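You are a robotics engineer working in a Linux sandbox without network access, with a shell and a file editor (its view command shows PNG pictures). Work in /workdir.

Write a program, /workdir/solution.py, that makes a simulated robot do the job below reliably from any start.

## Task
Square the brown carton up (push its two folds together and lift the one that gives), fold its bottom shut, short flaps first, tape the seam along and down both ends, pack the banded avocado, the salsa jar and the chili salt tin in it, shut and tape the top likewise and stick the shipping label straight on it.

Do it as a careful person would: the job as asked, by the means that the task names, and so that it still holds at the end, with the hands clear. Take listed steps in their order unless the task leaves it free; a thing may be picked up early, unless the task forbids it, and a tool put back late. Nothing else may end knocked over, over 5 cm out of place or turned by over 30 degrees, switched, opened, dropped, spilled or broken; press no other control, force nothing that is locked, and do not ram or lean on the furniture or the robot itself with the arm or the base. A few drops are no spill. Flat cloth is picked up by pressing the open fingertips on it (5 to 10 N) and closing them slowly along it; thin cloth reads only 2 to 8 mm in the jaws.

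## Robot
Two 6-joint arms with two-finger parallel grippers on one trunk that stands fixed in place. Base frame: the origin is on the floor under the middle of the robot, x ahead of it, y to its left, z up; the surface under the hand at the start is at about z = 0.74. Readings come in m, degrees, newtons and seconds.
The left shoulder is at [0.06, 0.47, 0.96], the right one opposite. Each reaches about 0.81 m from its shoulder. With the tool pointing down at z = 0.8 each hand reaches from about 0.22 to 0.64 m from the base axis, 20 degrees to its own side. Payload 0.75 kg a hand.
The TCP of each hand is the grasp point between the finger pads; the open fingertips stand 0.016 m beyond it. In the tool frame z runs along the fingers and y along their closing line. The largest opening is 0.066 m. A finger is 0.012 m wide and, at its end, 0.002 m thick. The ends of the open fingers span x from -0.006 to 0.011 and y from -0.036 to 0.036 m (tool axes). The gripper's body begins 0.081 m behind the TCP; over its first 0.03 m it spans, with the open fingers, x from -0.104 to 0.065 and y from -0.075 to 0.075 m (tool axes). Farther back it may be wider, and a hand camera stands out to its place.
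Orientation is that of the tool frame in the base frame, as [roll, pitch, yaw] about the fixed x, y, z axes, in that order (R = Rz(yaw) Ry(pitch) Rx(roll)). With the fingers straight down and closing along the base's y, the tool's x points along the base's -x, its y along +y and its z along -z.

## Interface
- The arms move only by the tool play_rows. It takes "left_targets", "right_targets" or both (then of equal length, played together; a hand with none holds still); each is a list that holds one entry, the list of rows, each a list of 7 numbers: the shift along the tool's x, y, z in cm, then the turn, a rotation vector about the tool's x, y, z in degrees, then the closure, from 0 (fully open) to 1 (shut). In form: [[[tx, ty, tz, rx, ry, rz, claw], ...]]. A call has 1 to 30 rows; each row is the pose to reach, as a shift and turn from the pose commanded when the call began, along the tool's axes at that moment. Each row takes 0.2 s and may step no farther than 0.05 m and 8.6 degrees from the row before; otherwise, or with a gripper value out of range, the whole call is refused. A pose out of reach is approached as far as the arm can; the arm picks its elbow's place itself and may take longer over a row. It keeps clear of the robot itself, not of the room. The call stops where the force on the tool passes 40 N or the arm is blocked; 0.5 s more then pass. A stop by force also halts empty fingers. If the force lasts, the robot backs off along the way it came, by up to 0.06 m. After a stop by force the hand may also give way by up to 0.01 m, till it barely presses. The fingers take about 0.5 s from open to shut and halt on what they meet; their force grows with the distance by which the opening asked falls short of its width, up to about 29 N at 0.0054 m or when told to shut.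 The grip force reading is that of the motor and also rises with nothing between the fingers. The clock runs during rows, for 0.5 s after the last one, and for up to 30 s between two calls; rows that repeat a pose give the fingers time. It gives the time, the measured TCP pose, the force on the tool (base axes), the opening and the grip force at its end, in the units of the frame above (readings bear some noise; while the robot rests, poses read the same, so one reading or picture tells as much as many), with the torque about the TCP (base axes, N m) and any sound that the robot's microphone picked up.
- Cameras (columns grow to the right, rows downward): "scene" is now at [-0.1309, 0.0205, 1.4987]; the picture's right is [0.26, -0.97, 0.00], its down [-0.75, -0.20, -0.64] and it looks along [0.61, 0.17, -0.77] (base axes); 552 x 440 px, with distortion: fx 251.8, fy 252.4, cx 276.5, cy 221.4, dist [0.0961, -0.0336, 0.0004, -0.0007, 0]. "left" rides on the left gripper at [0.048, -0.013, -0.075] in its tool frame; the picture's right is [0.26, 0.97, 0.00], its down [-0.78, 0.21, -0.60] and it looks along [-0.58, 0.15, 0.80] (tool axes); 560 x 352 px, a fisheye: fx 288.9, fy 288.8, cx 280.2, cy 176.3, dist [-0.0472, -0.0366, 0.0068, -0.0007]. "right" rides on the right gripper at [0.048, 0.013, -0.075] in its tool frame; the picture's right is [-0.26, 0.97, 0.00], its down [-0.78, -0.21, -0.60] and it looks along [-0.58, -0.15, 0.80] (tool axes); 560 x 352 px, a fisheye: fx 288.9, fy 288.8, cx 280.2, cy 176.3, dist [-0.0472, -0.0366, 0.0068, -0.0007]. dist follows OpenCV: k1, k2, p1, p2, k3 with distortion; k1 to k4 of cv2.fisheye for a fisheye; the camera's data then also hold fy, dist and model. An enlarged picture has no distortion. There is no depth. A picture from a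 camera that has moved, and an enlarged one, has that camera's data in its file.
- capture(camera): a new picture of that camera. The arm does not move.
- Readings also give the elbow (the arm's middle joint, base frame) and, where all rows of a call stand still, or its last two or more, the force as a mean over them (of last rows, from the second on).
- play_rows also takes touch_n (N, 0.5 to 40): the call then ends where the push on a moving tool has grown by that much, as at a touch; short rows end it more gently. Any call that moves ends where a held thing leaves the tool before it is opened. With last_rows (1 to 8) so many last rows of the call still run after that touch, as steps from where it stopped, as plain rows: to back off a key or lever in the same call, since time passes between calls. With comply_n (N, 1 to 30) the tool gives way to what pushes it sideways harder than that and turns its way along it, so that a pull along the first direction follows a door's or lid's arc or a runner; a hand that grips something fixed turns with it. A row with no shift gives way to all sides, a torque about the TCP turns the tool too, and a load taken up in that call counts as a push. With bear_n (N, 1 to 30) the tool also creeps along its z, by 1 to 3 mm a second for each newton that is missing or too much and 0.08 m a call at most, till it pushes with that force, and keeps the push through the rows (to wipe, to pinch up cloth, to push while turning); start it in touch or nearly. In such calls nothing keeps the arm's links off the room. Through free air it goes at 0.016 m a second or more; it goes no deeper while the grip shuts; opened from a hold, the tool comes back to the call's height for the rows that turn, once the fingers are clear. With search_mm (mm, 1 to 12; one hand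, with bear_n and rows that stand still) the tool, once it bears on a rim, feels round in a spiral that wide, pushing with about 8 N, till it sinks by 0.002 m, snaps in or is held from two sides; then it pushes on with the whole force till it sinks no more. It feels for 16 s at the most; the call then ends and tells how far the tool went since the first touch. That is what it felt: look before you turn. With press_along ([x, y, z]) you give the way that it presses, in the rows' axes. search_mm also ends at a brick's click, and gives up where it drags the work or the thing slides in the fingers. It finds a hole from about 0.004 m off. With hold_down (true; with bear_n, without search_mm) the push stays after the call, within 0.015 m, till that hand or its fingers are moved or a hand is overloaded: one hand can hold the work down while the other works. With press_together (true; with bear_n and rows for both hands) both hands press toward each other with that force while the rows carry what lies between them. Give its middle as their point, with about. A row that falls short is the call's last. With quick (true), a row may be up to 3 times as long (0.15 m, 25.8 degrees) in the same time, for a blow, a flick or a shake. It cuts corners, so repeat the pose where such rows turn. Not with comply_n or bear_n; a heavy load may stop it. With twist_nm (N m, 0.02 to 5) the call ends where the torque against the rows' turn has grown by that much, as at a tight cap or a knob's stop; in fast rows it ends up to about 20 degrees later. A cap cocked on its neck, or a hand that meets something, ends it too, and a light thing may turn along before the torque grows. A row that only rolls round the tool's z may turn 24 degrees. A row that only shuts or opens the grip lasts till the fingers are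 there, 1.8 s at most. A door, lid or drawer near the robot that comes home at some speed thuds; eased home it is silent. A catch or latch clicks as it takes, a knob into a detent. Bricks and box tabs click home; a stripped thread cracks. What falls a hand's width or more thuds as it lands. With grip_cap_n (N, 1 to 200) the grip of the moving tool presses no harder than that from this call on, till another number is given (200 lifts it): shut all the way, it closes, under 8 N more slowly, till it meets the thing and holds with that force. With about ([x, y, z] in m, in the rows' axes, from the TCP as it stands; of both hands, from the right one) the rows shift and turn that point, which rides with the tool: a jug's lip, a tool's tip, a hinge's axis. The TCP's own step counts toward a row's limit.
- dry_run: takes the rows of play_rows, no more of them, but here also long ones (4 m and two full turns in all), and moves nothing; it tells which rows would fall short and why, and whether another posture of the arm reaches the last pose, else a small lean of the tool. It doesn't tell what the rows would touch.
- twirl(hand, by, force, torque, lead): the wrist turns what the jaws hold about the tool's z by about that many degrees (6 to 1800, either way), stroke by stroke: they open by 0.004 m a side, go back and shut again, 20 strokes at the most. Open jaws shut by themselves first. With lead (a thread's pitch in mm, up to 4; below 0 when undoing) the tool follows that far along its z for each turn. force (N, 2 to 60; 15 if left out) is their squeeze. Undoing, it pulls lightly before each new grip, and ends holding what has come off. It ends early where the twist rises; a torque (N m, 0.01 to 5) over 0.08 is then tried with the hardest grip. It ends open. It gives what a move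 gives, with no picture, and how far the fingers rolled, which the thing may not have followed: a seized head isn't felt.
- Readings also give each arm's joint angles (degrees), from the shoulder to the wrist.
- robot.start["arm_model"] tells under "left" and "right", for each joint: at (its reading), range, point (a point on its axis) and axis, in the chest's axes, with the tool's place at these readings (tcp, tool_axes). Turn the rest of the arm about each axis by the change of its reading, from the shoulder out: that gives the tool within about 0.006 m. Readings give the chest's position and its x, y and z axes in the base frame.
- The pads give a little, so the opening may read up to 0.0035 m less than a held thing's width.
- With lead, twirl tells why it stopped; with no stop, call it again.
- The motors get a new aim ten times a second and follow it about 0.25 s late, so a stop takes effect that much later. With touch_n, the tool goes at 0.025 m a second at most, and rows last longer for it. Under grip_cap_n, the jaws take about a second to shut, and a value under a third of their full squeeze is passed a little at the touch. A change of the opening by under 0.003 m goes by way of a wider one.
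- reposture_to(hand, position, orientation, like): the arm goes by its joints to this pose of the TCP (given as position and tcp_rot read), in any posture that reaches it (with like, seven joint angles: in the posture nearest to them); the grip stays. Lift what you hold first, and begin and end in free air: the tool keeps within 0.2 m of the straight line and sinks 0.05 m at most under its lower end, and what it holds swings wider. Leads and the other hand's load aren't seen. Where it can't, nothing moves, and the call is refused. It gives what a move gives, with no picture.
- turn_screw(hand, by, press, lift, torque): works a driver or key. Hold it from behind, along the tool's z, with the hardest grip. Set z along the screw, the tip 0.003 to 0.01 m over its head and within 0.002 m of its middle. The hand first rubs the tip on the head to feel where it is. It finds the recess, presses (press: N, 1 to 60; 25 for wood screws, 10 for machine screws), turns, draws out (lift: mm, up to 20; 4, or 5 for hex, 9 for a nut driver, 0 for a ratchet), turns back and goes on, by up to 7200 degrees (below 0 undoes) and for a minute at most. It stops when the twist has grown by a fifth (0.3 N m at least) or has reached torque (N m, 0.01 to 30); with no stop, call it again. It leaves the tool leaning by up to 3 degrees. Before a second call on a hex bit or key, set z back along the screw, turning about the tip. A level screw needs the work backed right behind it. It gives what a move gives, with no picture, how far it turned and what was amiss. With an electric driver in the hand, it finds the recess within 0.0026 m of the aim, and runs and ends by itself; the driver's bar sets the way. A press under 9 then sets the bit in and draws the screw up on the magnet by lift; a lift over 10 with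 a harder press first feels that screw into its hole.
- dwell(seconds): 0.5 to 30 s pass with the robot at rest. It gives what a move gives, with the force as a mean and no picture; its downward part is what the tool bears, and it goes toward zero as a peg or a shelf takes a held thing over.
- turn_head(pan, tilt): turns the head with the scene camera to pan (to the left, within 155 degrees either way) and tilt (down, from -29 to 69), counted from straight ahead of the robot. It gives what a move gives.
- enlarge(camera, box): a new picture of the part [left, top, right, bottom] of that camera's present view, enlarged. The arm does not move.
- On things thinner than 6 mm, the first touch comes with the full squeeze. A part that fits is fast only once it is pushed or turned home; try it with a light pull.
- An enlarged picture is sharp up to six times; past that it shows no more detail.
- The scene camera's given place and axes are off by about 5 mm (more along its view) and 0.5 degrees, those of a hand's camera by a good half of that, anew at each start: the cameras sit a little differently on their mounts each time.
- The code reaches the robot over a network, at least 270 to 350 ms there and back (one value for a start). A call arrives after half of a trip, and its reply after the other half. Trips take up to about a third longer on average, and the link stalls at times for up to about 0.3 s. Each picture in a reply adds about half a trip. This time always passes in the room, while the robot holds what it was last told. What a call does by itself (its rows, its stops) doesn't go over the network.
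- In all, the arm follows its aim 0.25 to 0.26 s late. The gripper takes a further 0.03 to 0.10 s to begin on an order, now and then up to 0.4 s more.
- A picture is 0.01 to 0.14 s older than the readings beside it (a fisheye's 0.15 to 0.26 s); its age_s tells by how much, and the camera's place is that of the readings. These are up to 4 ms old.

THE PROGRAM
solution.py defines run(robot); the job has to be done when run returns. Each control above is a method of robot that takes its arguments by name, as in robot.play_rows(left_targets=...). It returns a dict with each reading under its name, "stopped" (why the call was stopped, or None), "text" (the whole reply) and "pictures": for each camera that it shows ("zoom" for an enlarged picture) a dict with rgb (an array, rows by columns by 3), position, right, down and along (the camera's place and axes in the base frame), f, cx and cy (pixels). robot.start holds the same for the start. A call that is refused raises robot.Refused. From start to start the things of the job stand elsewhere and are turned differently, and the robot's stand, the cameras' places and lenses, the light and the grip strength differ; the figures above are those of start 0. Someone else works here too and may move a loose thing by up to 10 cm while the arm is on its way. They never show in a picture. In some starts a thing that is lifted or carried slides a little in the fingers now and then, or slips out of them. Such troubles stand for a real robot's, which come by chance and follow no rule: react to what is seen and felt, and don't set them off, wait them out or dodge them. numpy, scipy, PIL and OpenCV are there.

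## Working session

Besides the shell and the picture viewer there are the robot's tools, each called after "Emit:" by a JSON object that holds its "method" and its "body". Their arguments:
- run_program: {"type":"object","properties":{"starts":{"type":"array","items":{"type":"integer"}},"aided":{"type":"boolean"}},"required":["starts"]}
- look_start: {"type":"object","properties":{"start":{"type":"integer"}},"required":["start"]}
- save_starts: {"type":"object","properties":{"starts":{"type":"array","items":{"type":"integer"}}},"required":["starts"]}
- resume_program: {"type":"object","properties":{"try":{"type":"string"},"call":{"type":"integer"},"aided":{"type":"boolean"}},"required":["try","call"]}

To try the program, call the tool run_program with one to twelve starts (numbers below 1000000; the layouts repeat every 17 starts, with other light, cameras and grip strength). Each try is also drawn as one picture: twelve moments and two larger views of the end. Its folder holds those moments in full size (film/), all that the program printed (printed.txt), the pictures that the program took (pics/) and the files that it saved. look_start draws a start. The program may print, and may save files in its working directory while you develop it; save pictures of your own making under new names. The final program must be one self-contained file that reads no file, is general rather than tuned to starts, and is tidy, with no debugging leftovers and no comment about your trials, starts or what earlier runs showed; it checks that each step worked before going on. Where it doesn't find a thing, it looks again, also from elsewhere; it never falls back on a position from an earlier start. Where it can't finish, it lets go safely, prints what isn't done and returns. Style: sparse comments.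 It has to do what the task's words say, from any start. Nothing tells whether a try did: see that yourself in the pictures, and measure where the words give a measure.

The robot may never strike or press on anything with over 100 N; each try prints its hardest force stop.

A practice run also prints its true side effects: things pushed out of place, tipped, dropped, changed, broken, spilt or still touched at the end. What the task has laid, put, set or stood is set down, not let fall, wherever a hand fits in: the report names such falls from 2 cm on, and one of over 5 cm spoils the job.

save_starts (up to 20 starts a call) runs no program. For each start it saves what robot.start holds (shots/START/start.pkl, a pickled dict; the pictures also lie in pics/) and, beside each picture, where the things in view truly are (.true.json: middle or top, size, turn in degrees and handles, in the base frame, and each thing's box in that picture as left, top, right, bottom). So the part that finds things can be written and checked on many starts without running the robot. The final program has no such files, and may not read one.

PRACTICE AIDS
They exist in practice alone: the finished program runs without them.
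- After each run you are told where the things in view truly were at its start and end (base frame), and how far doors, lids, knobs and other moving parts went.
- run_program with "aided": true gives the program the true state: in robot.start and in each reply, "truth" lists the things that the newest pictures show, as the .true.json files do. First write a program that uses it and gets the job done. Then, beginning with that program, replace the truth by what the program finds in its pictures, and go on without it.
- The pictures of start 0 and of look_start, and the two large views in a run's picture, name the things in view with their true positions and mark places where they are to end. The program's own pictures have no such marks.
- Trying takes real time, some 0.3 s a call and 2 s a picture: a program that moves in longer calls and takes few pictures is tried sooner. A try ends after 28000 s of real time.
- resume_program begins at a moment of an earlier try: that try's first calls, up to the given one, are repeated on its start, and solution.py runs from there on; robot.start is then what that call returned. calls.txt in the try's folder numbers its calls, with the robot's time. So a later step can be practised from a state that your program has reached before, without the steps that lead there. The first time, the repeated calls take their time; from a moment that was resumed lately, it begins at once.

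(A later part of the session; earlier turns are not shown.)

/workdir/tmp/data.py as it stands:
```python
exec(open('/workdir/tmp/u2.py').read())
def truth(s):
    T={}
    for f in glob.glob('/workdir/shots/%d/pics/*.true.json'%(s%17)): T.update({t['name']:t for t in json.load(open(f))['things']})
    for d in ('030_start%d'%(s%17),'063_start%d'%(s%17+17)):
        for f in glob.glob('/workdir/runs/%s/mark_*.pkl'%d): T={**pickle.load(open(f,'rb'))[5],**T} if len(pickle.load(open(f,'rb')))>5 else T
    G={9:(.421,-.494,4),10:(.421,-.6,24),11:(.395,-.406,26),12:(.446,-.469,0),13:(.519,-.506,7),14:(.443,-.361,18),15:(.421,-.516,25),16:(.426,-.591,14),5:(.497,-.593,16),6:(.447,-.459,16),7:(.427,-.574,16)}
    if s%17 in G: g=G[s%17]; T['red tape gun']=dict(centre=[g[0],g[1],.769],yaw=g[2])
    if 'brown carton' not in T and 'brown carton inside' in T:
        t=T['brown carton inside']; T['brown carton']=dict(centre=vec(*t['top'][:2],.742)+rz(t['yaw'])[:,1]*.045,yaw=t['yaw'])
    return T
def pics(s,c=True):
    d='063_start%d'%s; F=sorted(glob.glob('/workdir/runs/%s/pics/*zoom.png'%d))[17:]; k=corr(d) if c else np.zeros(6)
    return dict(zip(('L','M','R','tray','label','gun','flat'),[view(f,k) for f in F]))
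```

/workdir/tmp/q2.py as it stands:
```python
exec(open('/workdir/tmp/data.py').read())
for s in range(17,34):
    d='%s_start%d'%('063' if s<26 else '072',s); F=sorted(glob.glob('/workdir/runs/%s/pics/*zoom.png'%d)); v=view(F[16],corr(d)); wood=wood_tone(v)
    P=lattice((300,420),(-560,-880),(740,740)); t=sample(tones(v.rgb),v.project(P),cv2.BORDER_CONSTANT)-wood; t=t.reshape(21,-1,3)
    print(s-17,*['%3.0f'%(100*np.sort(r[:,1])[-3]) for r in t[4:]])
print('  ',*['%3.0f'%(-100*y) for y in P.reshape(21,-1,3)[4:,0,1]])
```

View /workdir/tmp/m.png

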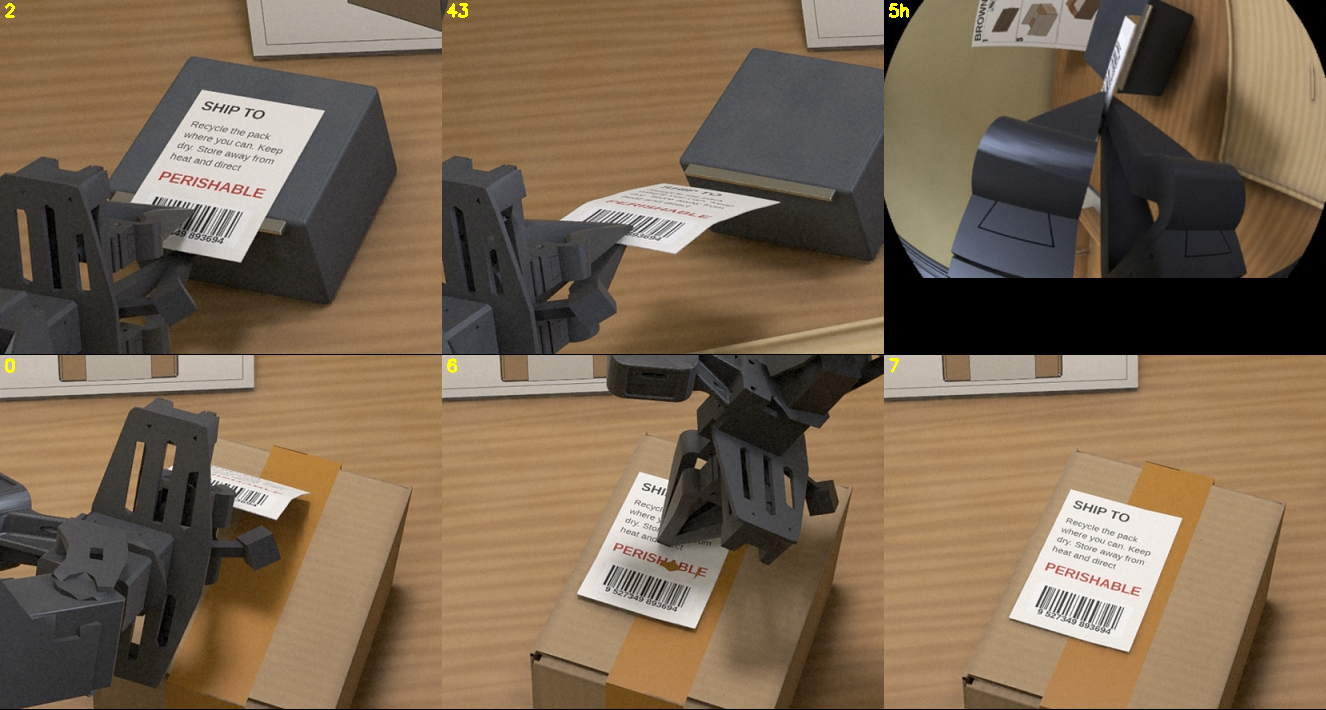

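```bash
cd /workdir; python3 tmp/q2.py
```

```text
0   1   1   1   2   2   2   1 -10 -19 -17 -26 -26 -26 -26 -26 -26 -26
1   2   1   2   1   2   2   3   3   3 -32 -32 -32 -32 -32 -32 -32 -32
2   2   3   3   2   2   2   2 -12 -18 -16 -16 -28 -28 -28 -28 -28 -28
3  -0  -0   0   1 -19 -19 -19 -18 -18 -33 -33 -33 -33 -33 -33 -33 -33
4  73  27   2   2   3   3   3   3   4 -26 -26 -26 -26 -26 -26 -26 -26
5  -0   1  55  75  43   6   2   2   1 -29 -29 -29 -29 -29 -29 -29 -29
6   1   1   2   2   3   3   2   2   2 -31 -31 -31 -31 -31 -31 -31 -31
7  77  80  69  38   2   2   2   1   1 -13 -31 -31 -31 -31 -31 -31 -31
8   3   3   3   3   3   4   4   5   5   5 -22 -22 -22 -22 -22 -22 -22
9   1   1   2   2   1   1   1   2   0   1  -8 -20 -17 -17 -28 -28 -28
10   2  54  74  79  67  52   5   3   3   3   4   2   2   1 -31 -31 -31
11   2   2   2   3   2   3   2  -9 -19 -16 -17 -16 -17 -19 -31 -31 -31
12   1   1   1   2   3   2   1   2   3   2 -15 -18 -17 -16 -36 -36 -36
13   4   2   3   3   3   3   2   4   3   3   3   3   2 -13 -24 -24 -24
14   1   1   1   1  -9 -20 -17 -17 -17 -17 -17 -17 -18 -34 -34 -34 -34
15  51   2   2   1   2   2   2   3   2   2   1   0   0 -30 -30 -30 -30
16  34  75  77  64  27   2   2   2   2   1   1   0 -29 -29 -29 -29 -29
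    62  64  66  67  69  70  72  74  75  77  78  80  82  83  85  86  88
```

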